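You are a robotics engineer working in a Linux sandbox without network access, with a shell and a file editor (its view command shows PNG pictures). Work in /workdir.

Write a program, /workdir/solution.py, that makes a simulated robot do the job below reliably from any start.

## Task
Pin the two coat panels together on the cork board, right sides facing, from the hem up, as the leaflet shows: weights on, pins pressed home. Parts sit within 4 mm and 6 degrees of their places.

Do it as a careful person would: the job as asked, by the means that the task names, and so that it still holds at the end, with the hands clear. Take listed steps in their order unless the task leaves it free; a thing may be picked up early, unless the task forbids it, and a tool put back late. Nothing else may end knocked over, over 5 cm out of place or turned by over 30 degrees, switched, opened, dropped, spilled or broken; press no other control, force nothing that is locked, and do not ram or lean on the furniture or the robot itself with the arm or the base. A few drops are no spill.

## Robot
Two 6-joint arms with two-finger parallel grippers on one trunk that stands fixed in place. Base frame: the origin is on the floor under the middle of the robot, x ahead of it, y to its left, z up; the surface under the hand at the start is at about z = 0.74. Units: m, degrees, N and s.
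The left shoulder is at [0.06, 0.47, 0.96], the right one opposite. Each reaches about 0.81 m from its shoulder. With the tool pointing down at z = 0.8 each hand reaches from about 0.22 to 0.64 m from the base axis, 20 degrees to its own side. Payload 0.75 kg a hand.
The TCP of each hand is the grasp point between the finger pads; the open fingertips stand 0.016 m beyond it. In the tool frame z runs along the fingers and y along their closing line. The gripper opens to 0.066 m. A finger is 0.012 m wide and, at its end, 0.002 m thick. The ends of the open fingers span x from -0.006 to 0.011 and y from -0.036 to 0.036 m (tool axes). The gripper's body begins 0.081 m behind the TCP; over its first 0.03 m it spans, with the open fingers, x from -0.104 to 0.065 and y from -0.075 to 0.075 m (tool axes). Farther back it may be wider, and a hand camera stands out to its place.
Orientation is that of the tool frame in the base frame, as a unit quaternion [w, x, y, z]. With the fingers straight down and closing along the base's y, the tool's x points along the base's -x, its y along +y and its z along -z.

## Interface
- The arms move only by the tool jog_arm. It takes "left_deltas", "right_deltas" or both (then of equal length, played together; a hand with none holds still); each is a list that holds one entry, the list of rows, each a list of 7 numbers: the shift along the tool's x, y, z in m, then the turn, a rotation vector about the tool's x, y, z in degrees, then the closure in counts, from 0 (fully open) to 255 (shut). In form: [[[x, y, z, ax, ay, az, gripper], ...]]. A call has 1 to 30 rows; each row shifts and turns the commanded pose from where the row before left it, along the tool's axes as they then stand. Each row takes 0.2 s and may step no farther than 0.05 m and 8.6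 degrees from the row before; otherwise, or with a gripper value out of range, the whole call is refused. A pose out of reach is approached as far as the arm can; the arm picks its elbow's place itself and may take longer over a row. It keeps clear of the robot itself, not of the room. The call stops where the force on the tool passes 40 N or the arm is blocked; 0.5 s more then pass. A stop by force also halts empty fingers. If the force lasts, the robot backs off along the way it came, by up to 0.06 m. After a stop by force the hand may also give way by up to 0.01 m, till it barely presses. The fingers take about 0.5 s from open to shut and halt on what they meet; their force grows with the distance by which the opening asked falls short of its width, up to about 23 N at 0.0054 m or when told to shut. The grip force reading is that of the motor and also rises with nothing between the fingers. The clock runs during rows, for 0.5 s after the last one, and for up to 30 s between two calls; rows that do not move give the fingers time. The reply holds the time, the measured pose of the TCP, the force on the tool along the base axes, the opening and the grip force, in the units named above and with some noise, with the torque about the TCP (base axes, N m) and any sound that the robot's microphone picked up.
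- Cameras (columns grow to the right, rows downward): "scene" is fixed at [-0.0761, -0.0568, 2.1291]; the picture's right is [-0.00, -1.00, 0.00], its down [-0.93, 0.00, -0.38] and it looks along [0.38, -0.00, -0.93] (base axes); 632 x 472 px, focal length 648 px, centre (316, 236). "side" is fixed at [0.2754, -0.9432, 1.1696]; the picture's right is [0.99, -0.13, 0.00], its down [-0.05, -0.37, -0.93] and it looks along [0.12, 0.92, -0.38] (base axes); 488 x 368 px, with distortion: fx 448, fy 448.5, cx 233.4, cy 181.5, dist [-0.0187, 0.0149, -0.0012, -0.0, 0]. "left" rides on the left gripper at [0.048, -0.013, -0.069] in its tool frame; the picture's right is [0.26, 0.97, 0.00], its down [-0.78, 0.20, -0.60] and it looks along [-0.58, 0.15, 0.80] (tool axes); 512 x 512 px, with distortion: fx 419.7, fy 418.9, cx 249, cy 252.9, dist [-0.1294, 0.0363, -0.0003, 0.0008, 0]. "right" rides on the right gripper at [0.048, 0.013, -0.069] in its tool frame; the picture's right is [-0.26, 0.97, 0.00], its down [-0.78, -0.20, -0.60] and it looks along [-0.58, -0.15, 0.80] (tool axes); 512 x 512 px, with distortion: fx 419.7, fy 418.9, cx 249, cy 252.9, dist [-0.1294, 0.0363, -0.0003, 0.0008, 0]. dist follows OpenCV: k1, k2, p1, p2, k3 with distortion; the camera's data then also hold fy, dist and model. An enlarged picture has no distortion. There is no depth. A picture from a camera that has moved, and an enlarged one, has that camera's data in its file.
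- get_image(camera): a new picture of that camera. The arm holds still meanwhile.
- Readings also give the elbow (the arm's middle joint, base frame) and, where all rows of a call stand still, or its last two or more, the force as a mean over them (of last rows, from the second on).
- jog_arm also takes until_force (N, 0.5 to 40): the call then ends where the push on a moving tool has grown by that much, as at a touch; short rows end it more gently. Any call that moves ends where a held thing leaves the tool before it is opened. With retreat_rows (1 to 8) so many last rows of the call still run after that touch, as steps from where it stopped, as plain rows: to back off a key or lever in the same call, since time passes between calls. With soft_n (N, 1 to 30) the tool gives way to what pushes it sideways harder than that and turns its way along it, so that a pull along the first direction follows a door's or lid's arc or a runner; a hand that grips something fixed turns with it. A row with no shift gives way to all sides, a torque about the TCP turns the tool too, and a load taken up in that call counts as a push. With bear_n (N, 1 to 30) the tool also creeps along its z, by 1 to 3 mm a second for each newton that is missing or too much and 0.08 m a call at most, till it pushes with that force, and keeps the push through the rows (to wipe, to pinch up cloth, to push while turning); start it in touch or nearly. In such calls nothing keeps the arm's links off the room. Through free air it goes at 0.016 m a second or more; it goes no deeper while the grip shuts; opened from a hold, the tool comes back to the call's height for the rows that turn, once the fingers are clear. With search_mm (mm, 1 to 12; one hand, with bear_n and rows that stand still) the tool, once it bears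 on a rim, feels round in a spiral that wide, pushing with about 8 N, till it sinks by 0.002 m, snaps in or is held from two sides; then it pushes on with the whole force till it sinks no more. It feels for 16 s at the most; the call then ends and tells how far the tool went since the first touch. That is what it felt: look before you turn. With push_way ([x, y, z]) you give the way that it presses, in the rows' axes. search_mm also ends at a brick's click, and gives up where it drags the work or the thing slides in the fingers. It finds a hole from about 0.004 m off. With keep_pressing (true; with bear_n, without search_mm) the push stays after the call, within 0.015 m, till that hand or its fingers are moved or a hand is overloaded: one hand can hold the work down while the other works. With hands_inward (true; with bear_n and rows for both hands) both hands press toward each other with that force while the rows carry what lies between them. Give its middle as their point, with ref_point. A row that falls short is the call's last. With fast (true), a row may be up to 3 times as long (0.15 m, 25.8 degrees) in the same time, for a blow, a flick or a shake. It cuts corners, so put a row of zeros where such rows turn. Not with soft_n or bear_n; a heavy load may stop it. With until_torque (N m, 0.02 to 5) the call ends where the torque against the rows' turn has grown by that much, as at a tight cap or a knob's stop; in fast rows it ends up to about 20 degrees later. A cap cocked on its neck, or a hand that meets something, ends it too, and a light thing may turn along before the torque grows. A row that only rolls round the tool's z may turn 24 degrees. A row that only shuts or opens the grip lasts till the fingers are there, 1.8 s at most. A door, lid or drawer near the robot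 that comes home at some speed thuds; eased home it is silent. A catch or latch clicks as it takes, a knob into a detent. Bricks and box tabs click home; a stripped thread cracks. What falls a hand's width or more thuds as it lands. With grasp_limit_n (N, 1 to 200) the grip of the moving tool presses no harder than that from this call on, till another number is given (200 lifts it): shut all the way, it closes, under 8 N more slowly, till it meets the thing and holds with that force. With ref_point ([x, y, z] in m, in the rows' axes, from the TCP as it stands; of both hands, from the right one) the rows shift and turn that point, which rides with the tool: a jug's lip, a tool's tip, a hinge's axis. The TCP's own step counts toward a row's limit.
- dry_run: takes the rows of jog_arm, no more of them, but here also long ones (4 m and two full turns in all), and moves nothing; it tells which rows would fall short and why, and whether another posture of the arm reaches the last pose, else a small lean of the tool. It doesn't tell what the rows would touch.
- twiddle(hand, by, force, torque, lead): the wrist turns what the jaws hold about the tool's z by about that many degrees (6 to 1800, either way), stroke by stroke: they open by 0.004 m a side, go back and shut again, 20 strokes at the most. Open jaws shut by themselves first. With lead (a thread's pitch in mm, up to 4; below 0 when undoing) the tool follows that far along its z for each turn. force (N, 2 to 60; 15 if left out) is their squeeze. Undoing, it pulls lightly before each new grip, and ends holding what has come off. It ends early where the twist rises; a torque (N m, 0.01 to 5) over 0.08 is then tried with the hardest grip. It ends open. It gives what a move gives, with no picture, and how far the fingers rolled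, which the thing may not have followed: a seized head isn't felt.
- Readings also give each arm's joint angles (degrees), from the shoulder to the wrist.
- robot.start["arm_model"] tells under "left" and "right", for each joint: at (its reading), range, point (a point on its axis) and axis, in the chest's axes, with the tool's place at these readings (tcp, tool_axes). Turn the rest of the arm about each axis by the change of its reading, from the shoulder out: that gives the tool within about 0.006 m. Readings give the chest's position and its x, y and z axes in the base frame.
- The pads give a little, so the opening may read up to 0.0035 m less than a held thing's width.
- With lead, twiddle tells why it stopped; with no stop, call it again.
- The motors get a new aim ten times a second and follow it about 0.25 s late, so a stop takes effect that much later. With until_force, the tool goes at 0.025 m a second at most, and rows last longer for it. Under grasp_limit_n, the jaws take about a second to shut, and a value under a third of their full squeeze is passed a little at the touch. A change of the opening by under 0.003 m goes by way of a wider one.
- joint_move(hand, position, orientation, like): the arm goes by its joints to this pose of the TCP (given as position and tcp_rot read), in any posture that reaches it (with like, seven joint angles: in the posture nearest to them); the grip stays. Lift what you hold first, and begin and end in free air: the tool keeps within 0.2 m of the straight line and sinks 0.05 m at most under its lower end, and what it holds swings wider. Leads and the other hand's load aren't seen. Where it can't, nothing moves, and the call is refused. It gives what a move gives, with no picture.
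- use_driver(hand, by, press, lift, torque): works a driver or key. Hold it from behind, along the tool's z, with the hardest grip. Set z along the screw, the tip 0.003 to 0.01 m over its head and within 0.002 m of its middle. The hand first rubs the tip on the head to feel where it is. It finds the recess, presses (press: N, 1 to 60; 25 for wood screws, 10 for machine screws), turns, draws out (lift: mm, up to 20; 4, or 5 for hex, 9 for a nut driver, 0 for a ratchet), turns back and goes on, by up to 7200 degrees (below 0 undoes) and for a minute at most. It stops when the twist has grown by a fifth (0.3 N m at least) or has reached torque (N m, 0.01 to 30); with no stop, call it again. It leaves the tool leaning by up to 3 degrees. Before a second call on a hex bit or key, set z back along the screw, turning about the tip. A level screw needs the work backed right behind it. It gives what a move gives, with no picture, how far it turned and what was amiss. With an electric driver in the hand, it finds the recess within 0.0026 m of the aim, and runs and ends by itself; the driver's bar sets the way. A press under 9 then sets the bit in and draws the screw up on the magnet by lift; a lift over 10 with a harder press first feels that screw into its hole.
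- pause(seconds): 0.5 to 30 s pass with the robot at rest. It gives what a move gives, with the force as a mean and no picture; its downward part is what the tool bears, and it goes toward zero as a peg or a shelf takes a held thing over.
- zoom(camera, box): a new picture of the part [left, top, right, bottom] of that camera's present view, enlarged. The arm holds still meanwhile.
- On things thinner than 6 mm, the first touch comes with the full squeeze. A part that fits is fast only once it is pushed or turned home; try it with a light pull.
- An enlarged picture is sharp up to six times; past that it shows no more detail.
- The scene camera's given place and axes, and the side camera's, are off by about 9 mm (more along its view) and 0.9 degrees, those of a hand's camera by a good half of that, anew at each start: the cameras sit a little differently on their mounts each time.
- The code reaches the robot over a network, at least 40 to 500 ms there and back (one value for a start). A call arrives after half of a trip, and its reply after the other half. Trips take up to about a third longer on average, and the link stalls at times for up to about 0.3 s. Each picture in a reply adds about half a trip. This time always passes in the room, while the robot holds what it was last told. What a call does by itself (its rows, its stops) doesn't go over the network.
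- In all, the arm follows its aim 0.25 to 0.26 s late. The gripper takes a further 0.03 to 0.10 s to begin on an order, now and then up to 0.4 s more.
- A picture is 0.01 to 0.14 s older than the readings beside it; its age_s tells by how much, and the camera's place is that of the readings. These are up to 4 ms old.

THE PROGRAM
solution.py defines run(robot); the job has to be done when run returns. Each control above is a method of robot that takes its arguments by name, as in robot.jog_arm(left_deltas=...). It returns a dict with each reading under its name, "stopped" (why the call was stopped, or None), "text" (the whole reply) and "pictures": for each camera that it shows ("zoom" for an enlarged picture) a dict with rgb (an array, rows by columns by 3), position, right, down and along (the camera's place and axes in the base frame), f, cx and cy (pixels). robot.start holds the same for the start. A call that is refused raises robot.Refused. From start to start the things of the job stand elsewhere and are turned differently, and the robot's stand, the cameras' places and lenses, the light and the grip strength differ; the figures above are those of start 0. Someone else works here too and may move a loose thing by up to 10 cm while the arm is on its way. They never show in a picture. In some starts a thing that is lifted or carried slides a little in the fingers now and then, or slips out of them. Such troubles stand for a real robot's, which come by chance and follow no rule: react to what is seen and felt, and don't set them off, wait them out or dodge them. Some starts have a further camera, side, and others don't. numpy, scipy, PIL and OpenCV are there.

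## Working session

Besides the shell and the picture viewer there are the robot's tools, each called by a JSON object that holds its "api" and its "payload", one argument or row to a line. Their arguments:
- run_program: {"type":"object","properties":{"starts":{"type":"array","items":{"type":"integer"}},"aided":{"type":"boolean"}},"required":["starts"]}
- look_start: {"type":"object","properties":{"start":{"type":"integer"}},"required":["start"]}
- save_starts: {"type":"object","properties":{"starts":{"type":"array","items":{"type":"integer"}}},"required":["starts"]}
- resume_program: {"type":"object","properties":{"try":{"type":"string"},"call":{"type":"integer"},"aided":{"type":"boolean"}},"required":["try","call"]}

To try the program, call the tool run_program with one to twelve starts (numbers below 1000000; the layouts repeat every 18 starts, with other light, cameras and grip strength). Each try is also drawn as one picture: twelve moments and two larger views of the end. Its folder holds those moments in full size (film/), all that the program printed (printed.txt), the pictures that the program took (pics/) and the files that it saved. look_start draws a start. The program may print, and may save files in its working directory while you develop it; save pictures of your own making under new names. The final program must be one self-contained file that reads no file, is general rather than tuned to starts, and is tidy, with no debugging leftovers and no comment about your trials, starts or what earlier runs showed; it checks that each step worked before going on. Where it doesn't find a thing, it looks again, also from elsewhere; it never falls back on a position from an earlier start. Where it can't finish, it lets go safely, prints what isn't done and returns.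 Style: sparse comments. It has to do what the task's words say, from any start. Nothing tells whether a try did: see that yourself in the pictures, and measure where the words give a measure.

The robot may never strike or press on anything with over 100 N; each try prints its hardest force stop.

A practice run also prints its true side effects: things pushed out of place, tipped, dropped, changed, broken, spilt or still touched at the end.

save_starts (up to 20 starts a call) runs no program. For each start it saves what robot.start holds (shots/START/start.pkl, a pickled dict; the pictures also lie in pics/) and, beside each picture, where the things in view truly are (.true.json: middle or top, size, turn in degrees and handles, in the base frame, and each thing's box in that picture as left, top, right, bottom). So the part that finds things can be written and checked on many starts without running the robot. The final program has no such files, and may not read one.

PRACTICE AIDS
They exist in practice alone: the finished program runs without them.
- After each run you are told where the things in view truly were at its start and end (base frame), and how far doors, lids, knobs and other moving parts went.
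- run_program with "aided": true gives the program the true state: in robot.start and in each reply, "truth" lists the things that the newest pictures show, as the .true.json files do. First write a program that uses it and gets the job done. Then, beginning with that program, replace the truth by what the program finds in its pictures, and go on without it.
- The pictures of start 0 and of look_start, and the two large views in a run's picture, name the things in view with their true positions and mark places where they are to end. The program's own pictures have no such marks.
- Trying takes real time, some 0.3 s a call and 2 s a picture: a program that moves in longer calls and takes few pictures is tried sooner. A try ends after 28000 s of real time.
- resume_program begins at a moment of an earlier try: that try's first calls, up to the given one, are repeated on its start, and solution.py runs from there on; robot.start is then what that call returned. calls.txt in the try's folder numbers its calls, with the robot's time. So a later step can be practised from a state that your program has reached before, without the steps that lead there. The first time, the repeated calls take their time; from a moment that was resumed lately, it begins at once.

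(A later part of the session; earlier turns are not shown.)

```bash
cd /workdir && cat src/e_room.py src/f_job.py src/i_pins.py
```

```text
# ---------------------------------------------------------------- obstacles

def box(pose, low, high, rounding=0.0):
    low, high = np.array(low, float), np.array(high, float)
    return inv(pose @ frame((low + high) / 2)), (high - low) / 2 - rounding, rounding


def slab(pose, polygon, top, bottom=-0.1):
    return box(pose, [*polygon.min(0)[:2], bottom], [*polygon.max(0)[:2], top])


class Room:
    """Rounded boxes to keep clear of."""

    def __init__(self, boxes):
        self.poses, self.halves, self.roundings = (np.array(part) for part in zip(*boxes))

    def gaps(self, points):
        beyond = abs(np.einsum("bij,pj->pbi", self.poses[:, :3, :3], points) + self.poses[:, :3, 3]) - self.halves
        return (norm(np.maximum(beyond, 0)) + np.minimum(beyond.max(-1), 0) - self.roundings).min(1)

    def gap(self, points):
        return self.gaps(points).min()

    def cast(self, points, ways):
        """How far rays go before they meet a box."""
        local = np.einsum("bij,pj->pbi", self.poses[:, :3, :3], points) + self.poses[:, :3, 3]
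        way = np.einsum("bij,pj->pbi", self.poses[:, :3, :3], np.atleast_2d(ways)) + 1e-9
        size = (self.halves + self.roundings[:, None]) * np.sign(way)
        enter, leave = np.maximum((-size - local) / way, 0).max(-1), ((size - local) / way).min(-1)
        return np.where(enter < leave, enter, np.inf).min(1)

    def floor(self, points):
        """The height of what lies under each point."""
        return np.maximum(0.05 - self.cast(lift(points, 0.05), -Z), TABLE)

    def resting(self, panel, pose):
        """The pose that a panel takes when it sinks on what is under it."""
        x = np.arange(-0.138, 0.145, 0.005)
        inside = np.concatenate([np.c_[x, np.array([k, 1 - k]) @ panel.sides(x)] for k in (0.08, 0.36, 0.64, 0.92)])
        points, middle = apply(pose, lift(inside)), apply(pose, panel.centre)
        a, b, height = linprog(Z, -lift(points - middle, 1.0), -self.floor(points), bounds=(-0.5, 0.5)).x
        normal = unit(np.array([-a, -b, 1])) * np.sign(pose[2, 2])
        return placing(panel.centre, lift(middle, height + THICK / 2), swing(pose[:3, 2], normal) @ pose[:3, :3])


def furniture(board, stand):
    here = np.eye(4)
    boxes = [slab(here, 3 * MAT, TABLE), slab(here, MAT, 0), slab(here, BLOCK, BLOCK_TOP),
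             slab(here, LEAFLET, 0.28), slab(here, rectangle(0.22, 0.6, 0.3, 0.8), 0.1),
             slab(stand, rectangle(-0.5, BENCH_EDGE, -2, 2), BENCH_TOP, -1),
             slab(board, BOARD, 0), slab(board, RAIL, RAIL_TOP)]
    boxes += [slab(here, rest, REST_TOP) for rest in RESTS]
    return boxes + [slab(board, circle(stop, STOP_RADIUS), RAIL_TOP) for stop in STOPS]


def crowding(room, pose, opening, rise=0.03 * Z):
    """Grows as the hand comes near things on its way to a pose; infinite if it would hit them."""
    fingers, body = (apply(pose, points) for points in hand_points(opening))
    above = fingers[:, 2] - fingers[:, 2].min()
    near = room.gaps(fingers)
    wanted = np.minimum(0.004, above + 0.0005)
    way = min(room.gap(fingers + unit(rise) * up) for up in (0.004, 0.009, 0.016))
    lack = max((wanted - near).max(), 0.003 - way, (0.012 - room.gap(np.r_[body, body + rise])) / 3, 0)
    return np.inf if lack > 0.0037 or near.min() < -0.0006 else (lack / 0.0018) ** 2


# ---------------------------------------------------------------- the job

RISE, HOVER = 0.04 * Z, 0.02 * Z
SLACK = 0.007
OVERRUN = mm(-2, -1, 0)
TUCKED = np.array([-5, 100])
# The stages of setting a pin: the height aimed at, the force, and the height that it must get under.
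STROKE = np.c_[mm(13, 4.5, 2, 0, -1.5, -2, -2), (0, 0.5, 3, 5, 7, 10, 14), mm(20, 9.3, 7.3, 5, 4.5, 4.5, 4.5)]
LEVER = 0, 16, 31, 44, 50, 55, 59, 63


def lead_in(tool):
    """From where the hand comes to grip, so that its camera sees the thing ahead of the fingers."""
    return tool[:3, :3] @ mm(-4, 0, -28) + 0.01 * Z


class Job:
    def __init__(self, robot):
        self.rig = Rig(robot)
        self.left, self.right = self.arms = [Arm(self.rig, name) for name in ("left", "right")]
        self.overhead = Overhead(self.rig)
        self.wide, self.narrow = self.panels = Panel("wide panel", WIDE, False), Panel("narrow panel", NARROW, True)
        self.wide.cover = self.narrow
        self.board = self.cork = None
        self.loose, self.placed = [], []
        self.shunned = []
        self.snapped, self.unsure = None, False

    def park(self, arm):
        q = np.array([arm.side * 58, -12, 112, 0, 70, 0.0])
        if abs(arm.q - q).max() > 5:
            self.travel(arm, q) if self.board is not None else arm.jump(q)

    def things(self):
        return [thing for thing in (*self.panels, *self.loose, *self.placed) if thing.pose is not None]

    def on_board(self, things):
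        return [thing for thing in things if outside(BOARD, apply(inv(self.board), thing.pose[:3, 3])) < 0]

    def room(self, *ignored):
        boxes = [box for thing in self.things() if thing not in ignored for box in thing.boxes()]
        return Room(furniture(self.board, self.right.base) + boxes)

    def travel(self, arm, goal, *ignored):
        """Goes to a posture, by way of higher ones if need be."""
        room, points = self.room(*ignored), np.concatenate([*hand_points(arm.opening), arm.load])
        if room.gap(apply(arm.pose, points)) < 0.028:
            arm.glide(shifted(arm.pose, 0.025 * Z))
        start = arm.q

        def gaps(a, b):
            return [room.gap(apply(arm.pose_at(q), points)) for q in np.linspace(a, b, 3 + int(abs(a - b).max() / 4))]

        for part in (0, 0.15, 0.3, 0.5, 0.8):
            via = [q + part * np.r_[0, TUCKED - q[1:3], 0, 0, 0] for q in (start, goal)]
            across = gaps(*via)
            if min(across) > (0.02 if part else min(0.02, 0.8 * across[0], 0.8 * across[-1])):
                break
        for q in via * bool(part) + [goal]:
            arm.jump(q)

    def approach(self, arm, pose, *ignored, rise=RISE):
        self.travel(arm, *cheapest([arm.access(pose, rise)], f"get there with the {arm.name} hand"), *ignored)

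    def only(self, arm=None):
        """Parks the arms, but for this one."""
        for other in self.arms:
            if other is not arm:
                self.park(other)

    def survey(self):
        self.board = self.wide.pose = self.narrow.pose = None
        self.loose = []
        self.only()
        mat, views = self.overhead.find_mat()
        for arm in self.arms:
            arm.stand = inv(mat) @ arm.shoulder
        self.overhead.arms = self.arms
        self.look_round(views)

    def look_round(self, views):
        self.locate_board(views)
        if not all(arm.fixes for arm in self.arms):
            self.cork = cork_pattern(views, self.board)
        self.loose = []
        for panel in self.panels[::-1]:
            self.locate_panel(views, panel)
        self.find_loose(views, WORK_AREA)

    def locate_board(self, views):
        """Finds the board; where the kit has slid, the working frame goes along. Returns how far it slid."""
        for guess in (self.board, None):
            pose, share = trace(views, board_outline, find_board(views) if guess is None else guess,
                                ON_TABLE, mm(8, 4, 1.5)[guess is not None:])
            log('board', share, show(pose))  # DBG
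            if share > 0.6:
                self.board = pose if self.board is None else self.board
                back = self.board @ inv(pose)
                for view in (self.overhead.lens, *views):
                    view.pose = back @ view.pose
                for arm in self.arms:
                    arm.stand = twisted(back @ arm.base, -arm.errors[:6])
                return norm(apply(pose, DOTS) - apply(self.board, DOTS)).max()
        raise Failure("the cork board is not in sight")

    def fix(self, arm):
        """Finds the hand camera's true pose from the cork and the mat, and recalibrates."""
        view, grid = arm.photo(), self.overhead.grid
        prior, sigma = view.pose, [0.03] * 3 + [0.1] * 3
        if arm.doubt_at(arm.q) > 0.002:
            found, pixels = self.cork.match(view, self.board, 0.045)
            points = apply(self.board, self.cork.places[found])
            good = consistent(view, points, pixels)
            if good.sum() < 10:
                return False
            view.pose = camera_from([(view, points[good], pixels[good])], prior, prior, sigma)[0]
        for reach in (0.006, 0.002):
            (a, on_cork), (b, on_mat) = self.cork.match(view, self.board, reach), grid.match(view, np.eye(4), reach, 0.4, 18)
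            sightings = [(view, apply(self.board, self.cork.places[a]), on_cork), (view, grid.places[b], on_mat)]
            view.pose, count, covariance = camera_from(sightings, view.pose, prior, sigma)
        log('fix', arm.name, arm.q.round(), len(a), len(b), count, 'doubt', round(arm.doubt_at(arm.q) * 1000, 1), 'surprise', show(inv(prior) @ view.pose))  # DBG
        if count < max(12, 0.6 * (len(a) + len(b))):
            return False
        arm.calibrate(arm.q, view.pose, covariance)
        return True

    def viewpoints(self, arm, targets):
        """Postures in which the hand camera looks at one of the targets from well above."""
        options = []
        for target in targets:
            for yaw in range(-135, 136, 45):
                for tilt in (-30, 0, 30):
                    for bank in (-25, 0, 25):
                        turn = lean(arm.bearing(target) + yaw, tilt) @ rot(X, bank)
                        ray = turn @ arm.gaze
                        pose = placing(arm.mount[:3, 3], target + ray * 0.17 / ray[2], turn)
                        q = arm.solve(pose)
                        if q is not None and ray[2] < -0.55 and abs(q[3]) < 75:
                            hand = apply(pose, np.concatenate(hand_points(FULL_OPENING)))
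                            if hand[:, 2].min() > 0.075 and abs(hand[:, 0]).max() < 0.22:
                                options.append(q)
        return options

    def calibrate(self, arm):
        self.only(arm)
        over_cork = self.viewpoints(arm, apply(self.board, mm((-70, 20 * arm.side, 0), (50, 20 * arm.side, 0))))
        over_mat = self.viewpoints(arm, [(x, arm.side * y, 0) for x in (-0.07, 0.07) for y in (0.25, 0.34)])
        for options, count in ((over_cork, 5), (over_cork + over_mat, 9)):
            for _ in range(2 * count):
                if len(arm.fixes) < count and options:
                    if arm.fixes:
                        k = np.argmax([arm.doubt_at(q) for q in options])
                    else:
                        k = np.argmin([abs(q[3]) + abs(q[5]) + abs(q[1] + q[2] + q[4] - 180) for q in options])
                    arm.jump(options.pop(k))
                    self.fix(arm)
        self.only()
        if self.locate_board(self.overhead.look(apply(self.board, DOTS))) > 0.001 or len(arm.fixes) < 6:
            arm.forget()
            raise Failure(f"the {arm.name} hand's camera could not be set against the board")

    def lookout(self, arm, tool, point):
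        """(cost, posture) of the best place for the other hand's camera to look across one hand's work."""
        other, room, options = self.arms[arm is self.left], self.room(*self.loose), [(np.inf, None)]
        busy, hand = apply(tool, np.concatenate(hand_points(0.02))[::2]), np.concatenate(hand_points(FULL_OPENING))[::2]
        for across, tilt, distance in product(range(40, 141, 10), range(12, 61, 8), mm(190, 220, 250, 290, 340)):
            turn = lean(heading(tool[:3, 2]) + across * arm.side, tilt)
            pose = placing(other.mount[:3, 3], point - distance * turn @ other.gaze, turn)
            q = other.solve(pose)
            if q is not None and norm(apply(pose, hand)[:, None, :2] - busy[:, :2]).min() > 0.025:
                hidden = room.cast(lift(circle(point, 0.004), point[2] + 0.001), -turn @ other.gaze) < distance
                options.append((strain(q) + ((across - 90) / 30) ** 2 + ((tilt - 30) / 15) ** 2 + distance / 0.1
                                + 5 * hidden.mean(), q))
        return min(options, key=lambda option: option[0])

    def two_views(self, arm, mouth):
        """Pictures of a hole from both hands, set against its rim; the working hand's comes last."""
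        other = self.arms[arm is self.left]
        other.grip(FULL_OPENING)
        self.travel(other, *cheapest([self.lookout(arm, arm.pose, mouth)], "watch the pin"))
        other.rest()
        around = np.concatenate([lift(circle(mouth, 0.011), mouth[2] + z) for z in (-0.002, 0.042)])
        views = other.photo(around), arm.photo(around)
        views[0].hidden, views[1].hidden = views[0].hidden + views[1].hidden, []
        for view in views:
            off = find_hole(view, mouth)
            self.unsure |= off is None or norm(off) > 0.0009
            view.pose = shifted(view.pose, 0 if off is None else -off)
        return views

    def sight(self, arm, pin, hold, mouth):
        """How a pin is held and how far the hand is off, seen from two sides against the hole."""
        views, room = self.two_views(arm, mouth), self.room(pin)
        error = (views[1].pose - arm.camera_at(arm.q))[:3, 3]
        hand = shifted(arm.pose, error)
        guess = pin.pose = hand @ inv(hold); case('sight', views, room, pin)  # DBG
        pin.pose = pin.refine(views, room, hand @ inv(hold), IN_HAND, (0, -8, 8))
        log('sight', show(inv(guess) @ pin.pose), 'point', (apply(pin.pose, pin.point) - mouth) * 1000, 'axis', np.degrees(pin.pose[:2, 2]))  # DBG
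        for v, n in zip(views, 'ab'): drawn(v, pin, pin.pose, n, lift(circle(mouth, HOLE_RADIUS), mouth[2]))  # DBG
        if not (arm.gripping and any(pin.shown(view, room, pin.pose) for view in views)):
            raise Failure(f"the {pin.name} slipped")
        return inv(pin.pose) @ hand, error

    def press(self, arm, tool, point):
        """Leads a point of the tool straight down to its place in a pose and presses, till a pin snaps home."""
        snaps = self.rig.snaps

        def miss():
            return apply(arm.pose, point) - apply(tool, point)

        def stroke(way, bias):
            for start, end in zip(STROKE, STROKE[1:]):
                heights, forces, limits = np.linspace(start, end, 5)[1:].T
                going = arm.sink([shifted(tool, bias + z * Z) for z in heights], forces, way)
                log('   press', forces[-1], miss() * 1000, arm.read('force'))  # DBG
                if not going or self.rig.snaps > snaps or not -0.0025 < miss()[2] < limits[-1]:
                    break
                bias = bias - 0.4 * lift(miss())
            return self.rig.snaps > snaps or miss()[2] < STROKE[-1, 2]

        for attempt in range(14):
            hover = (STROKE[0, 0] + 0.003 * (attempt == 0)) * Z
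            way = arm.poise(shifted(tool, arm.bias + hover))
            off = miss() - hover
            log('   poise', off * 1000)  # DBG
            if norm(off) > 0.012:
                raise Failure(f"the {arm.name} arm does not follow its aim")
            if attempt and norm(off[:2]) < 0.00065 + 0.00005 * attempt:
                if stroke(way, arm.bias - off * Z):
                    return arm.rest()
                break
            arm.bias = np.clip(arm.bias - max(0.7 / (1 + attempt / 2), 0.4) * off, -0.005, 0.005)
        arm.glide(shifted(arm.pose, 0.008 * Z), shifted(tool, HOVER), step=0.004, free=False)
        raise Miss("the pin does not go into its hole")

    def insert(self, arm, pin, seat, hold, mouth):
        for tries_left in (3, 2, 1, 0):
            hold, error = self.sight(arm, pin, hold, mouth)
            self.only(arm)
            try:
                return self.press(arm, shifted(seat @ hold, -error), apply(inv(hold), pin.point))
            except Miss:
                self.unsure = True
                if not tries_left:
                    raise

    def thumb(self, pin, seat):
        """Presses a pin that stands in its hole home with the shut fingertips."""
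        room, top, options = self.room(pin), apply(seat, -pin.foot), []
        for arm, tilt, turn in product(self.arms, (15, 30, 42, 52), (-20, 0, 20)):
            tool = placing(TIP_CORNERS[1], top, lean(arm.bearing(top) + turn, tilt))
            options.append((arm.access(tool, lead_in(tool))[0] + crowding(room, tool, 0) + (tilt / 50) ** 2, arm, tool))
        arm, tool = cheapest(options, "press the pin home")
        self.only(arm)
        arm.grip(0.03)
        self.approach(arm, tool, rise=lead_in(tool))
        self.check_pin(arm, pin, seat)
        arm.grip(0)
        self.press(arm, tool, TIP_CORNERS[1])
        arm.glide(shifted(arm.pose, lead_in(tool)))
        arm.grip(0.03)
        if self.check_pin(arm, pin, seat) > 0.002:
            raise Failure(f"the {pin.name} does not go home")

    def check_pin(self, arm, pin, seat):
        """Looks at a pin in its hole; returns how far it stands above its seat."""
        pin.pose, pin.creases = seat, (4, 5, 8)
        view, room = self.close_up(arm, pin, 0.003), self.room(pin)
        case('check', [view], room, pin)  # DBG
        pin.pose = pin.refine([view], room, seat, IN_HOLE)
        drawn(view, pin, pin.pose, 'end')  # DBG
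        log('PIN', len(self.placed) - 1, (pin.pose - seat)[:3, 3] * 1000, np.degrees(pin.pose[:2, 2]))  # DBG
        if not pin.shown(view, room, pin.pose):
            raise Failure(f"the {pin.name} does not stand in its hole")
        return (pin.pose - seat)[2, 3]

    def bring_pin(self, index, seat):
        if self.unsure or index < 3:
            self.check_panels(self.panels)
            self.arrange(self.panels, mm(1.4, 1.6), index)
        self.unsure = False
        mouth = apply(self.narrow.pose, HOLES[index] + THICK / 2 * Z)
        arm, pin, hold = self.fetch(Pin(PIN_COLOURS[index]), seat)
        # The needle has to find both the panels' holes and the one in the cork.
        aim = shifted(seat, 0.4 * lift(mouth - seat[:3, 3]))
        aim, = cheapest([self.seating(arm, self.room(pin), aim, pin.width, hold)], f"set the {pin.name}")
        self.approach(arm, shifted(aim @ hold, 0.004 * Z), pin, rise=0.025 * Z)
        arm.glide(shifted(aim @ hold, HOVER))
        snaps = self.rig.snaps
        self.insert(arm, pin, aim, hold, mouth)
        self.let_go(arm, 0.005)
        self.snapped = index if self.rig.snaps > snaps else None
        self.check_pin(arm, pin, seat)
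        return pin

    def set_pin(self, index):
        seat = self.board @ frame(HOLES[index] + 2 * THICK * Z - Pin.foot)
        pin = self.standing(Pin(PIN_COLOURS[index]), seat, 0.005) or self.bring_pin(index, seat)
        if self.snapped != index:
            self.thumb(pin, seat)
        pin.pose = seat
        self.loose.remove(pin)
        self.placed.append(pin)

    def clear(self):
        """Puts back what the hands hold and takes them out of the way."""
        for arm in sorted(self.arms, key=lambda arm: arm.berth is not None):
            if arm.berth is None:
                arm.release(SLACK * bool(arm.closure < 255))
            if arm.pose[2, 3] < 0.06:
                arm.glide(shifted(arm.pose, 0.03 * Z))
            elif arm.pose[2, 2] > -0.45:
                arm.glide(shifted(arm.pose, 0.06 * arm.side * Y))
            if arm.berth is not None and arm.gripping:
                self.shunned.append(arm.berth)
                self.put_back(arm)
            arm.release(0)
            self.park(arm)

    def review(self):
        """Finds the weights afresh."""
        self.placed = [thing for thing in self.placed if isinstance(thing, Pin)]
        self.recover()

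    def recover(self):
        self.clear()
        self.look_round(self.overhead.look(plane(*WORK_AREA, 0.005, 0), 4.0))

    def attempt(self, step):
        """Does a step, looking round afresh after each failure; tells whether it was done."""
        for failures in range(9):
            try:
                if failures and self.board is not None:
                    self.recover()
                step()
                return True
            except (Failure, self.rig.robot.Refused, ValueError, cv2.error) as failure:
                print(f"Setback: {failure}.")
                log('FAILURE', failure, '' if isinstance(failure, Failure) else traceback.format_exc()); truth(self, True)  # DBG
        return False

    def steps(self):
        yield "find the kit", self.survey
        for arm in self.arms:
            yield f"calibrate the {arm.name} arm", partial(self.calibrate, arm)
        yield "free the pins", self.free_pins
        for index, panel in enumerate(self.panels):
            yield f"lay the {panel.name}", partial(self.lay_panel, index)
        for index, ring in enumerate(RINGS):
            yield f"set weight {index + 1}", partial(self.set_weight, ring, 0.0025)
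        for index in range(len(HOLES)):
            yield f"set pin {index + 1}", partial(self.set_pin, index)
        yield "look the work over", self.review
        for index, ring in enumerate(RINGS):
            yield f"check weight {index + 1}", partial(self.set_weight, ring, 0.0033)


def run(robot):
    job = Job(robot)
    steps = list(job.steps())
    while steps and job.attempt(steps[0][1]):
        steps.pop(0)
    job.attempt(job.clear)
    print("Not done: " + ", ".join(name for name, _ in steps) + "." if steps else "The panels are pinned together.")
```

```bash
cd /workdir && cat src/d_vision.py; cat exp/full.py src/dbg.py
```

```text
# ---------------------------------------------------------------- seeing

TEXEL = 0.0005
DRAWS = np.r_[np.zeros((1, 6)), np.random.default_rng(0).normal(size=(400, 6)) * np.linspace(0.2, 1.2, 400)[:, None]]
ON_TABLE = np.array([0.02, 0.02, 1e-5, 1e-5, 1e-5, 0.2])


def plane(low, high, step, z):
    xs, ys = (np.arange(a, b + step / 2, step) for a, b in zip(low[:2], high[:2]))
    return lift(np.stack(np.meshgrid(xs, ys, indexing="ij"), -1), z)


def mosaic(views, points):
    """The colours of a raster of points as the views show them, and where any does."""
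    total, weight = np.zeros(points.shape, np.float32), np.zeros(points.shape[:2], np.float32)
    step = norm(points[0, 1] - points[0, 0])
    for view in views:
        rows, columns = np.nonzero(view.shows(view.project(points[::8, ::8]), -30))
        if len(rows):
            part = tuple(slice(max(8 * i.min() - 8, 0), 8 * i.max() + 9) for i in (rows, columns))
            pixels = view.project(points[part])
            w = np.clip(np.minimum(pixels, view.size - 1 - pixels).min(-1), 0, 40) * view.clear(pixels)
            smooth = blur(view.rgb, max(0.3, 0.4 * step / view.pixel_size(points[part]).min()))
            total[part] += sample(smooth, pixels) * w[..., None]
            weight[part] += w
    return total / np.maximum(weight, 1e-6)[..., None], weight > 0


def excerpt(views, spot, half, step=0.0004):
    """One small view of a spot, pieced together from enlarged pictures of the same camera."""
    pose = views[0].pose
    local = apply(inv(pose), spot)
    rgb, seen = mosaic(views, apply(pose, plane(local - half, local + half, step, local[2]).transpose(1, 0, 2)))
    cx, cy = (half - local[:2]) / step + 0.5
    view = View(dict(zip(("right", "down", "along", "position"), pose[:3].T), rgb=rgb, f=local[2] / step, cx=cx, cy=cy))
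    view.mask = seen.astype(np.float32)
    return view


def detail(rgb, mask, limit):
    """Fine contrast, free of lighting, within a mask."""
    mask = cv2.erode(mask.astype(np.uint8), np.ones((5, 5))).astype(np.float32)
    level = np.log(rgb.mean(2) + 8) * mask
    fine, coarse = (blur(level, s) / (blur(mask, s) + 1e-4) for s in (0.8, 4))
    return np.clip(fine - coarse, -limit, limit) * mask, mask


class Pattern:
    """A flat texture whose patches can be found again in pictures."""

    def __init__(self, texture, cells, green):
        self.texture, self.green = texture, green
        self.cells = np.array([(i, j) for i in cells[0] for j in cells[1]])
        self.places = lift(self.cells * TEXEL)

    def match(self, view, pose, reach, least=0.45, half=16):
        """The patches that were found, and their pixels."""
        world = apply(pose, lift(self.cells * TEXEL))
        steepness = np.maximum(unit(view.pose[:3, 3] - world)[:, 2], 1e-3)
        chosen = np.nonzero(view.clear(view.project(world)) & (view.pixel_size(world) / steepness < 0.0016))[0]
        found, places, r = [], [], int(reach / TEXEL)
        if len(chosen):
            low, high = self.cells[chosen].min(0) - r - half, self.cells[chosen].max(0) + r + half
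            rgb, mask = mosaic([view], apply(pose, plane(low * TEXEL, high * TEXEL, TEXEL, 0)))
            if self.green:
                mask &= greenness(blur(rgb, 1.5)) > 0.025
            image, mask = detail(rgb, mask, 0.06 if self.green else 0.25)
            for k in chosen:
                (i, j), (a, b) = self.cells[k] - low, self.cells[k] + np.array(self.texture.shape) // 2
                if mask[i - half:i + half, j - half:j + half].mean() < 0.75:
                    continue
                score = cv2.matchTemplate(image[i - r - half:i + r + half + 1, j - r - half:j + r + half + 1],
                                          self.texture[a - half:a + half + 1, b - half:b + half + 1],
                                          cv2.TM_CCOEFF_NORMED)
                u, v = np.unravel_index(score.argmax(), score.shape)
                if score[u, v] > least and 0 < min(u, v) and max(u, v) < 2 * r:
                    found.append(k)
                    places.append(self.cells[k] - r + peaks(np.array([score[:, v], score[u]]))[0])
        return np.array(found, int), view.project(apply(pose, lift(np.reshape(places, (-1, 2)) * TEXEL)))


def grid_pattern():
    n, (a, b) = round(GRID / TEXEL), np.round(MAT[2] / TEXEL).astype(int)
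    lines = np.zeros((2 * a + 1, 2 * b + 1), np.float32)
    lines[n:-n:n, n:-n] = lines[n:-n, n:-n:n] = 1
    return Pattern(blur(lines, 1) - blur(lines, 4), (range(n - a, a, n), range(n - b, b, n)), True)


def cork_pattern(views, board):
    rgb, seen = mosaic(views, apply(board, plane(BOARD[0], BOARD[2], TEXEL, 0)))
    return Pattern(detail(rgb, seen, 0.25)[0], (range(-260, 313, 38), range(-170, 171, 34)), False)


def camera_from(sightings, guess, prior, sigma):
    """A camera's pose from (view, points, pixels); also the inlier count and covariance."""
    def residuals(x):
        return np.concatenate([(v.project(p, twisted(prior, x)) - px).ravel() for v, p, px in sightings]) / 0.4

    x, misfit, covariance = fit(residuals, twist_between(prior, guess), sigma)
    return twisted(prior, x), int((norm(misfit.reshape(-1, 2)) < 3).sum()), covariance


def consistent(view, points, pixels):
    """Which matches on one plane agree with each other."""
    if len(points) < 8:
        return np.zeros(len(points), bool)
    seen = view.ground(pixels, points[0, 2])
    inliers = cv2.findHomography(points[:, :2] * 1000, seen[:, :2] * 1000, cv2.RANSAC, 1.0)[1]
    return np.zeros(len(points), bool) if inliers is None else inliers.ravel() > 0


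def find_shape(likeness, points, polygon, yaws, border=0.008):
    """Best (score, pose) of a polygon on a raster that is 1 on the thing and 0 off it."""
    step = norm(points[0, 1] - points[0, 0])
    n = int((norm(polygon).max() + border) / step) + 2
    padded = cv2.copyMakeBorder(likeness.astype(np.float32), n, n, n, n, cv2.BORDER_CONSTANT, value=0)
    best = -1, None
    for yaw in yaws:
        shape = np.zeros((2 * n + 1, 2 * n + 1), np.float32)
        corners = (polygon @ rot(Z, yaw)[:2, :2].T / step + n)[:, ::-1]
        cv2.fillPoly(shape, [np.round(corners * 16).astype(np.int32)], 1, shift=4)
        ring = cv2.dilate(shape, np.ones((3, 3)), iterations=int(border / step)) - shape
        score = cv2.matchTemplate(padded, shape / shape.sum() - 0.6 * ring / ring.sum(), cv2.TM_CCORR)
        at = np.unravel_index(score.argmax(), score.shape)
        if score[at] > best[0]:
            best = score[at], frame(points[at], rot(Z, yaw))
    return best


def edges(view, points, normals, tangents, reach):
    """Going outward across an outline: the first clear edge's pixel, its normal, and if there is one."""
    middle = view.project(points)
    along = view.project(points + tangents) - middle
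    across = unit(np.c_[along[:, 1], -along[:, 0]])
    scale = ((view.project(points + 1e-4 * normals) - middle) * across).sum(1) / 1e-4
    across *= np.sign(scale)[:, None]
    span = np.maximum(abs(scale) * reach, 2.5)
    steps = np.arange(-np.ceil(span.max()) - 2, np.ceil(span.max()) + 2.1, 0.5)
    lines = middle[:, None] + across[:, None] * steps[:, None]
    colours = np.mean([sample(view.soft, lines + k * along[:, None]) for k in np.linspace(-1, 1, 7)], 0)
    strength = norm(np.gradient(colours, axis=1)) * 2 / (colours.mean(2) + 40)
    strength[abs(steps) > span[:, None] + 1] = 0
    inner = strength[:, 1:-1]
    crest = (inner >= strength[:, :-2]) & (inner > strength[:, 2:]) & (abs(steps[1:-1]) <= span[:, None])
    crest &= inner > np.maximum(0.4 * (inner * crest).max(1, keepdims=True), 0.035)
    first = crest.argmax(1)
    offset = steps[first] + 0.5 * peaks(strength[np.arange(len(first))[:, None], first[:, None] + np.arange(3)])[0]
    pixels = middle + across * offset[:, None]
    return pixels, across, crest.any(1) & view.clear(pixels)


def trace(views, outline, pose, sigma, reaches, prior=None):
    """Fits a thing's outline to the edges in the views, with doubts sigma along its own axes.

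    Returns the pose and the share of the visible outline that fits.
    """
    prior = pose if prior is None else prior
    x = twist_between(np.eye(4), inv(prior) @ pose)
    for reach in reaches:
        found, visible = [], 0
        for view in views:
            points, normals, tangents, slack = outline(apply(inv(pose), view.pose[:3, 3]), reach, pose)
            keep = view.clear(view.project(apply(pose, points)))
            if keep.sum() > 2:
                world, turn = apply(pose, points[keep]), pose[:3, :3].T
                pixels, across, good = edges(view, world, normals[keep] @ turn, tangents[keep] @ turn, reach)
                noise = np.hypot(0.3, slack[keep] / view.pixel_size(world))
                found.append((view, points[keep][good], pixels[good], (across / noise[:, None])[good]))
                visible += keep.sum()
        if sum(len(f[1]) for f in found) < 8:
            return pose, 0.0

        def residuals(t):
            at = prior @ twisted(np.eye(4), t)
            return np.concatenate([((v.project(apply(at, p)) - px) * n).sum(1) for v, p, px, n in found])

        x, misfit, _ = fit(residuals, x, sigma, rounds=5)
        pose, share = prior @ twisted(np.eye(4), x), (abs(misfit) < 2.5).sum() / visible
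    return pose, share


def retrace(views, outline, guess, sigma, enough=0.8):
    """Traces ever more widely, then from beginnings round the guess, till the outline fits: (pose, share)."""
    spread = np.minimum(sigma, np.repeat([0.002, 0.02], 3))
    beginnings = [(guess, mm(6, 3, 1.5, 1)[skip:]) for skip in (2, 1, 0)]
    beginnings += [(guess @ twisted(np.eye(4), draw * spread), mm(2.4, 1.5, 1)) for draw in DRAWS[-16:]]
    found = []
    for pose, reaches in beginnings:
        pose, share = trace(views, outline, pose, sigma, reaches, guess)
        strayed = norm(twist_between(np.eye(4), inv(guess) @ pose) / sigma)
        found.append((share - 0.02 * strayed, pose))
        if found[-1][0] > enough:
            break
    return trace(views, outline, max(found, key=lambda f: f[0])[1], sigma, mm(1), guess)


def find_hole(view, mouth):
    """How far a hole seems to lie from its place, across the line of sight; None if it is not clear."""
    rim, inward = rims([np.zeros(3)], HOLE_RADIUS, 24)
    outline = rim, inward, 0.0002 * np.cross(Z, inward), np.full(len(rim), 0.0001)
    places = mouth + plane(mm(-4, -4), mm(4, 4), 0.00015, 0).reshape(-1, 1, 3) @ view.pose[:3, :3].T
    along = doubled(view.project(mouth + rim + outline[2]) - view.project(mouth + rim))
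    edged = -np.tensordot(sample(view.grain(0.0002 / view.pixel_size(mouth)), view.project(places + rim)), along) / len(rim)
    within, around = (np.log(sample(view.soft, view.project(places + k * rim))[..., 2] + 30).mean(1) for k in (0.6, 1.5))
    place = places[np.argmax(edged + around - within), 0]
    hole, share = trace([view], lambda *_: outline, frame(place), np.repeat([0.001, 1e-5], 3), mm(0.8, 0.4))
    ray = unit(mouth - view.pose[:3, 3])
    log('   hole', share, np.cross(ray, np.cross(hole[:3, 3] - mouth, ray)) * 1000)  # DBG
    return np.cross(ray, np.cross(hole[:3, 3] - mouth, ray)) if share > 0.6 else None


def board_outline(eye, reach, pose):
    points, normals = walk(BOARD, 0.008)
    slack = np.where(((eye - points) * normals).sum(1) > 0, 0.002, 0.0004)
    if reach < 0.0045:
        dots, inward = rims(DOTS, 0.0049, 12)
        points, normals, slack = np.r_[points, dots], np.r_[normals, -inward], np.r_[slack, [0.00015] * len(dots)]
    return points, normals, np.cross(Z, normals) * np.clip(4 * slack, 0, 0.003)[:, None], slack


class Panel:
    def __init__(self, name, polygon, face_down):
        self.name, self.polygon, self.face_down = name, polygon, face_down
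        self.seat = frame(Z * THICK * (face_down + 0.5))
        self.pose = None
        self.cover = None
        moments = cv2.moments((polygon * 1000).astype(np.float32))
        self.centre = mm(moments["m10"], moments["m01"], 0) / moments["m00"]

    def outline(self, eye, reach, pose):
        points, normals = walk(self.polygon, 0.004)
        top = np.sign(eye[2]) * THICK / 2
        wall = np.clip((unit(eye - points) * normals).sum(1), 0, 1)
        points[:, 2] = np.where(wall > 0, 0, top)
        slack = 0.00025 + wall * THICK / 2
        if reach < 0.0025:
            rim, inward = rims(HOLES, HOLE_RADIUS, 12)
            points, normals = np.r_[points, lift(rim, top)], np.r_[normals, inward]
            slack = np.r_[slack, [0.0001] * len(rim)]
        keep = np.ones(len(points), bool)
        if self.cover is not None and self.cover.pose is not None:
            keep = outside(self.cover.polygon, apply(inv(self.cover.pose) @ pose, points)) > reach + 0.001
        tangents = np.cross(Z, normals) * np.where(slack > 0.0002, 0.0018, 0.0003)[:, None]
        return points[keep], normals[keep], tangents[keep], slack[keep]

    def corners(self, margin=0.0):
        points, normals = walk(self.polygon, 0.01)
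        return apply(self.pose, points + margin * normals)

    def sides(self, x):
        """Where the two long edges are at this distance along the panel."""
        return np.array([np.interp(x, *edge.T) for edge in
                         (self.polygon[:len(SEAM_EDGE)], self.polygon[len(SEAM_EDGE):][::-1])])

    def boxes(self):
        cuts = np.linspace(self.polygon[:, 0].min(), self.polygon[:, 0].max(), 9)
        return [box(self.pose, (a, min(self.sides(a)[0], self.sides(b)[0]), -THICK / 2),
                    (b, max(self.sides(a)[1], self.sides(b)[1]), THICK / 2)) for a, b in zip(cuts, cuts[1:])]

    def grasps(self, side, depth):
        """Ways to hold the panel by its edges from one side: (cost, place, width, tool pose)."""
        flip = np.eye(3) if side > 0 else rot(X, 180)
        for x in np.arange(-0.08, 0.061, 0.02):
            edges = self.sides(x)
            slopes = np.degrees(np.arctan((self.sides(x + 0.005) - self.sides(x - 0.005)) / 0.01))
            if np.ptp(edges) < FULL_OPENING - 0.006:
                for turn in (0, 180):
                    for tilt in (-36, -20, 0, 20, 32, 42, 50):
                        rotation = lean(side * slopes.mean() + turn, tilt)
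                        tool = frame(rotation=flip) @ reaching(flip @ (x, edges.mean(), 0), rotation, depth)
                        cost = ((x - self.centre[0]) / 0.06) ** 2 + (np.ptp(slopes) / 15) ** 2 + (tilt / 60) ** 2
                        yield cost, x, np.ptp(edges), tool


class Overhead:
    """The fixed camera, set against the mat."""

    def __init__(self, rig):
        self.rig = rig
        self.lens = View(rig.robot.start["pictures"]["scene"])
        self.grid = grid_pattern()
        self.arms = []

    def picture(self, box=None):
        view = self.rig.picture("scene", box)
        view.pose = self.lens.pose
        view.hidden = [piece for arm in self.arms for piece in arm.silhouettes()]
        return view

    def look(self, points, times=5.0):
        """Enlarged pictures that together show all the points."""
        pixels = self.lens.project(np.reshape(points, (-1, 3)))
        pixels, size = pixels[self.lens.shows(pixels)], self.lens.size / times - 8

        def strips(part, axis):
            if not len(part):
                return []
            along = part[:, axis] - part[:, axis].min()
            index = (along * (along.max() // size[axis] + 1) / (along.max() + 1e-6)).astype(int)
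            return [part[index == k] for k in np.unique(index)]

        tiles = min(([tile for strip in strips(pixels, a) for tile in strips(strip, 1 - a)] for a in (0, 1)), key=len)
        return [self.picture(zoom_box(self.lens, np.r_[tile - 4, tile + 4], self.lens.size[0] / 6)) for tile in tiles]

    def find_mat(self):
        """Sets the camera against the mat; returns the mat's pose in the base frame and close views."""
        view = self.rig.picture("scene")
        points = plane((0.05, -0.85), (1.0, 0.85), 0.005, MAT_ABOVE_FLOOR)
        green = (greenness(mosaic([view], points)[0]) > 0.04).astype(np.uint8)
        green = cv2.morphologyEx(cv2.morphologyEx(green, cv2.MORPH_OPEN, np.ones((3, 3))),
                                 cv2.MORPH_CLOSE, np.ones((9, 9)))
        score, mat = find_shape(green, points, MAT, np.arange(-30, 30.1, 1), 0.016)
        if score < 0.3:
            raise Failure("the mat is not in sight")
        rim, normals = walk(MAT, 0.008)
        outline = rim, -normals, 0.003 * np.cross(Z, normals), np.full(len(rim), 0.002)
        view.soft = np.dstack([100 + 1000 * np.clip(greenness(view.soft), 0.01, 0.065)] * 3)
        sloping = trace([view], lambda *_: outline, mat, [0.02] * 6, (0.02, 0.01, 0.006))[0]
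        self.lens.pose = prior = inv(sloping) @ view.given
        views, grid = self.look(plane(*WORK_AREA, 0.005, 0), 4.0), self.grid
        for reach in (0.008, 0.004, 0.002):
            matches = [(v, *grid.match(v, np.eye(4), reach, 0.35, 18)) for v in views]
            self.lens.pose, count, _ = camera_from([(v, grid.places[k], px) for v, k, px in matches],
                                                   self.lens.pose, prior, [0.02] * 6)
            for v in views:
                v.pose = self.lens.pose
        found = np.concatenate([k for _, k, _ in matches])
        log('mat', count, len(found), show(inv(prior) @ self.lens.pose))  # DBG
        if count < max(80, 0.75 * len(found)):
            raise Failure("the mat's grid is not clear")
        # The printed lines are not quite evenly spaced.
        off = np.concatenate([v.ground(px, 0) for v, _, px in matches]) - grid.places[found]
        for axis in (0, 1):
            for line in np.unique(grid.cells[:, axis]):
                on = (grid.cells[found, axis] == line) & (norm(off) < 0.001)
                if on.sum() > 2:
                    grid.places[grid.cells[:, axis] == line, axis] += np.median(off[on, axis])
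        mat = view.given @ inv(self.lens.pose)
        return frame(lift(mat[:3, 3], MAT_ABOVE_FLOOR), rot(Z, heading(mat[:, 0]))), views


def find_board(views):
    points = plane(MAT[0] - 0.12, MAT[2] + 0.12, 0.004, CORK)
    rgb = mosaic(views, points)[0]
    cork = (greenness(rgb) < -0.09) & (rgb[..., 2] < 0.8 * rgb[..., 1])
    return find_shape(cork, points, BOARD, np.arange(-60, 61, 2))[1]


def find_panel(views, panel):
    """Rough poses of a panel, either way up, best first."""
    coarse = plane(*WORK_AREA, 0.003, CORK)
    rgb = mosaic(views, coarse)[0]
    white = np.percentile(rgb[(abs(coarse[..., :2]) < MAT[2]).all(-1)], 98.5, axis=0)
    options = []
    for flip, colour in zip((np.eye(3), rot(X, 180)), (drab, pale) if panel.face_down else (pale, drab)):
        cloth = np.maximum(panel.polygon, (HEM_BAND if colour is pale else -1, -1)) @ flip[:2, :2]
        pose = find_shape(colour(rgb / white), coarse, cloth, np.arange(0, 360, 3))[1]
        corners = apply(pose, lift(cloth))
        fine = plane(corners.min(0) - 0.03, corners.max(0) + 0.03, 0.001, CORK)
        score, pose = find_shape(colour(blur(mosaic(views, fine)[0], 1) / white), fine, cloth,
                                 heading(pose[:, 0]) + np.arange(-3, 3.1, 0.5), 0.004)
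        options.append((-score, pose @ frame(rotation=flip)))
    return [pose for _, pose in ranked(options)]


def pale(rgb):
    return np.clip((rgb[..., 2] - 0.6) / 0.25, 0, 1)


def drab(rgb):
    return (abs(greenness(rgb) + 0.03) < 0.05) & (rgb[..., 1] > 0.3) & (rgb[..., 2] < 0.62)
FROM, UNTIL = None, 99
def run(robot):
    job, first = (load(robot, '/workdir/runs/%s/step%d.pkl' % FROM), FROM[1] + 1) if FROM else (Job(robot), 0)
    go(job, first)
def go(job, first):
    for k, (name, step) in list(enumerate(job.steps()))[first:UNTIL + 1]:
        ok = job.attempt(step); log('STEP', k, name, ok, 'clock', job.rig.reading['clock'])
        if not ok: break
        pass
        dump(job, 'step%d' % k)
    job.attempt(job.clear); truth(job, True); log('END', ok, 'snaps', job.rig.snaps)
import time, pickle, traceback
np.set_printoptions(precision=2, suppress=True, linewidth=220)
LOG = open('log.txt', 'w'); T0 = time.time(); NC = [0]
def log(*a): print('[%d %.0f/%.0f]' % (NC[0], time.time() - T0, time.process_time()), *[round(float(v), 3) if isinstance(v, (float, np.floating)) else v for v in a], file=LOG, flush=True)
def show(T): return '%s %s' % ((T[:3, 3] * 1000).round(1), np.degrees(turn_of(T)).round(1))
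_call = Rig.call
def call(self, control, **k):
    NC[0] += 1
    try: r = _call(self, control, **k)
    except Exception as e:
        NC[0] -= 1; log('REFUSED', control, e); raise
    if r.get('stopped'): log('STOPPED', control, r['stopped'][:75])
    extra = [l for l in r['text'].split('\n') if 'clock' in r and not l.startswith(('clock', 'left_', 'right_', 'chest', 'left joints', 'right joints', 'stops so far'))]
    if extra and not r.get('stopped'): log('NOTE', control, extra)
    if r.get('truth'): self.truth = r['truth']
    return r
Rig.call = call
def side(job, P, k=6):
    if 'side' not in job.rig.robot.start['pictures']: return
    v = View(job.rig.robot.start['pictures']['side']); v.pose = job.right.stand @ inv(job.right.shoulder) @ v.given
    job.rig.picture('side', zoom_box(v, v.project(np.array([P])), v.size[0] / k))
def armstate(a, goal=None):
    log('  ', a.name[0], *(('miss', ((apply(a.pose, TIP) - apply(goal, TIP)) * 1000).round(1), round(float(np.degrees(norm(twist_between(goal, a.pose)[3:]))), 1)) if goal is not None else (a.q.round(),)), 'F', np.round(a.read('force')).astype(int), 'o', round(a.opening * 1000, 1))
VERBOSE = False
def overlay(view, pts, name, k=1):
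    img = cv2.resize(view.rgb, None, fx=k, fy=k, interpolation=cv2.INTER_CUBIC)
    for p in view.project(pts): cv2.circle(img, tuple(np.round((p + .5) * k - .5).astype(int).tolist()), 1, (0, 255, 255), -1)
    cv2.imwrite('k%03d_%s.png' % (NC[0], name), np.clip(img[..., ::-1], 0, 255).astype(np.uint8))
def keep(job, arm, panel, name):
    pts = np.r_[panel.corners(), apply(panel.pose, HOLES)]
    overlay(arm.photo(), pts, name)
def drawn(view, thing, pose, name, more=np.zeros((0, 3))):
    overlay(view, np.r_[apply(pose, thing.contour(apply(inv(pose), view.pose[:3, 3]))[0]), more], name)
class _P(pickle.Pickler):
    def persistent_id(s, o):
        if o is s.robot: return 'robot'
        if isinstance(o, type) and globals().get(o.__name__) is o and o.__module__ == Rig.__module__: return o.__name__
def dump(job, name, what=None):
    with open(name + '.pkl', 'wb') as f:
        p = _P(f); p.robot = job.rig.robot; p.dump((job if what is None else what, NC[0]))
    log('dump', name)
def load(robot, path):
    u = pickle.Unpickler(open(path, 'rb')); u.persistent_load = lambda n: robot if n == 'robot' else globals()[n]
    job, NC[0] = u.load(); return job
def truth(job, everything=False):
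    """true places relative to the nominal board, in mm"""
    T = job.rig.call('get_image', camera='scene').get('truth')
    if not T: return
    T = T if isinstance(T, list) else T.get('things', T)
    mat = lift(np.round(((job.right.shoulder @ inv(job.right.stand))[:3, 3] - (.44, .01, 0)) / .05) * .05 + (.44, .01, 0), .752); out = []
    for t in T:
        c = np.array(t['centre']) - mat; n = t['name']
        if 'pinning' in n: out.append('board %s %.0f' % (c[:2] * 1000, t['yaw'] + 90))
        elif 'panel' in n: out.append('%s %s %.0f/%d' % (n.split()[1], (c * 1000).round().astype(int), t['yaw'] + 90, t['tilt']))
        elif 'tilt' in t and 'kit' not in n and (everything or abs(c[1]) < .1):
            d = min((c - h for h in (RINGS if 'weight' in n else HOLES)), key=norm) if abs(c[1]) < .1 else c
            out.append('%s%s/%d' % (n[0], (d * 1000).round().astype(int), t['tilt']))
    log('TRUTH', ' '.join(out))
_load = load
def load(robot, path):
    job = _load(robot, path)
    if not hasattr(job, 'snapped'):
        job.panels = job.wide, job.narrow; job.shunned = []; job.snapped = None
        for a in job.arms: a.gaze = a.mount[:3, :3] @ unit(np.array([0, -0.3, 1]))
    for a in job.arms: a.__dict__.setdefault('skew', np.zeros(3))
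    return job

def case(name, views, room, thing, more=None):
    packed = [dict(rgb=v.rgb.astype(np.uint8), f=v.f, c=v.c, dist=v.dist, pose=v.pose, hidden=v.hidden) for v in views]
    pickle.dump((packed, room.__dict__, type(thing).__name__, getattr(thing, "colour", (thing.name, more)), thing.pose), open('c%03d_%s.pkl' % (NC[0], name), 'wb'))
_init = Failure.__init__
def init(self, *a): log('RAISED', *a); _init(self, *a)
Failure.__init__ = init
```

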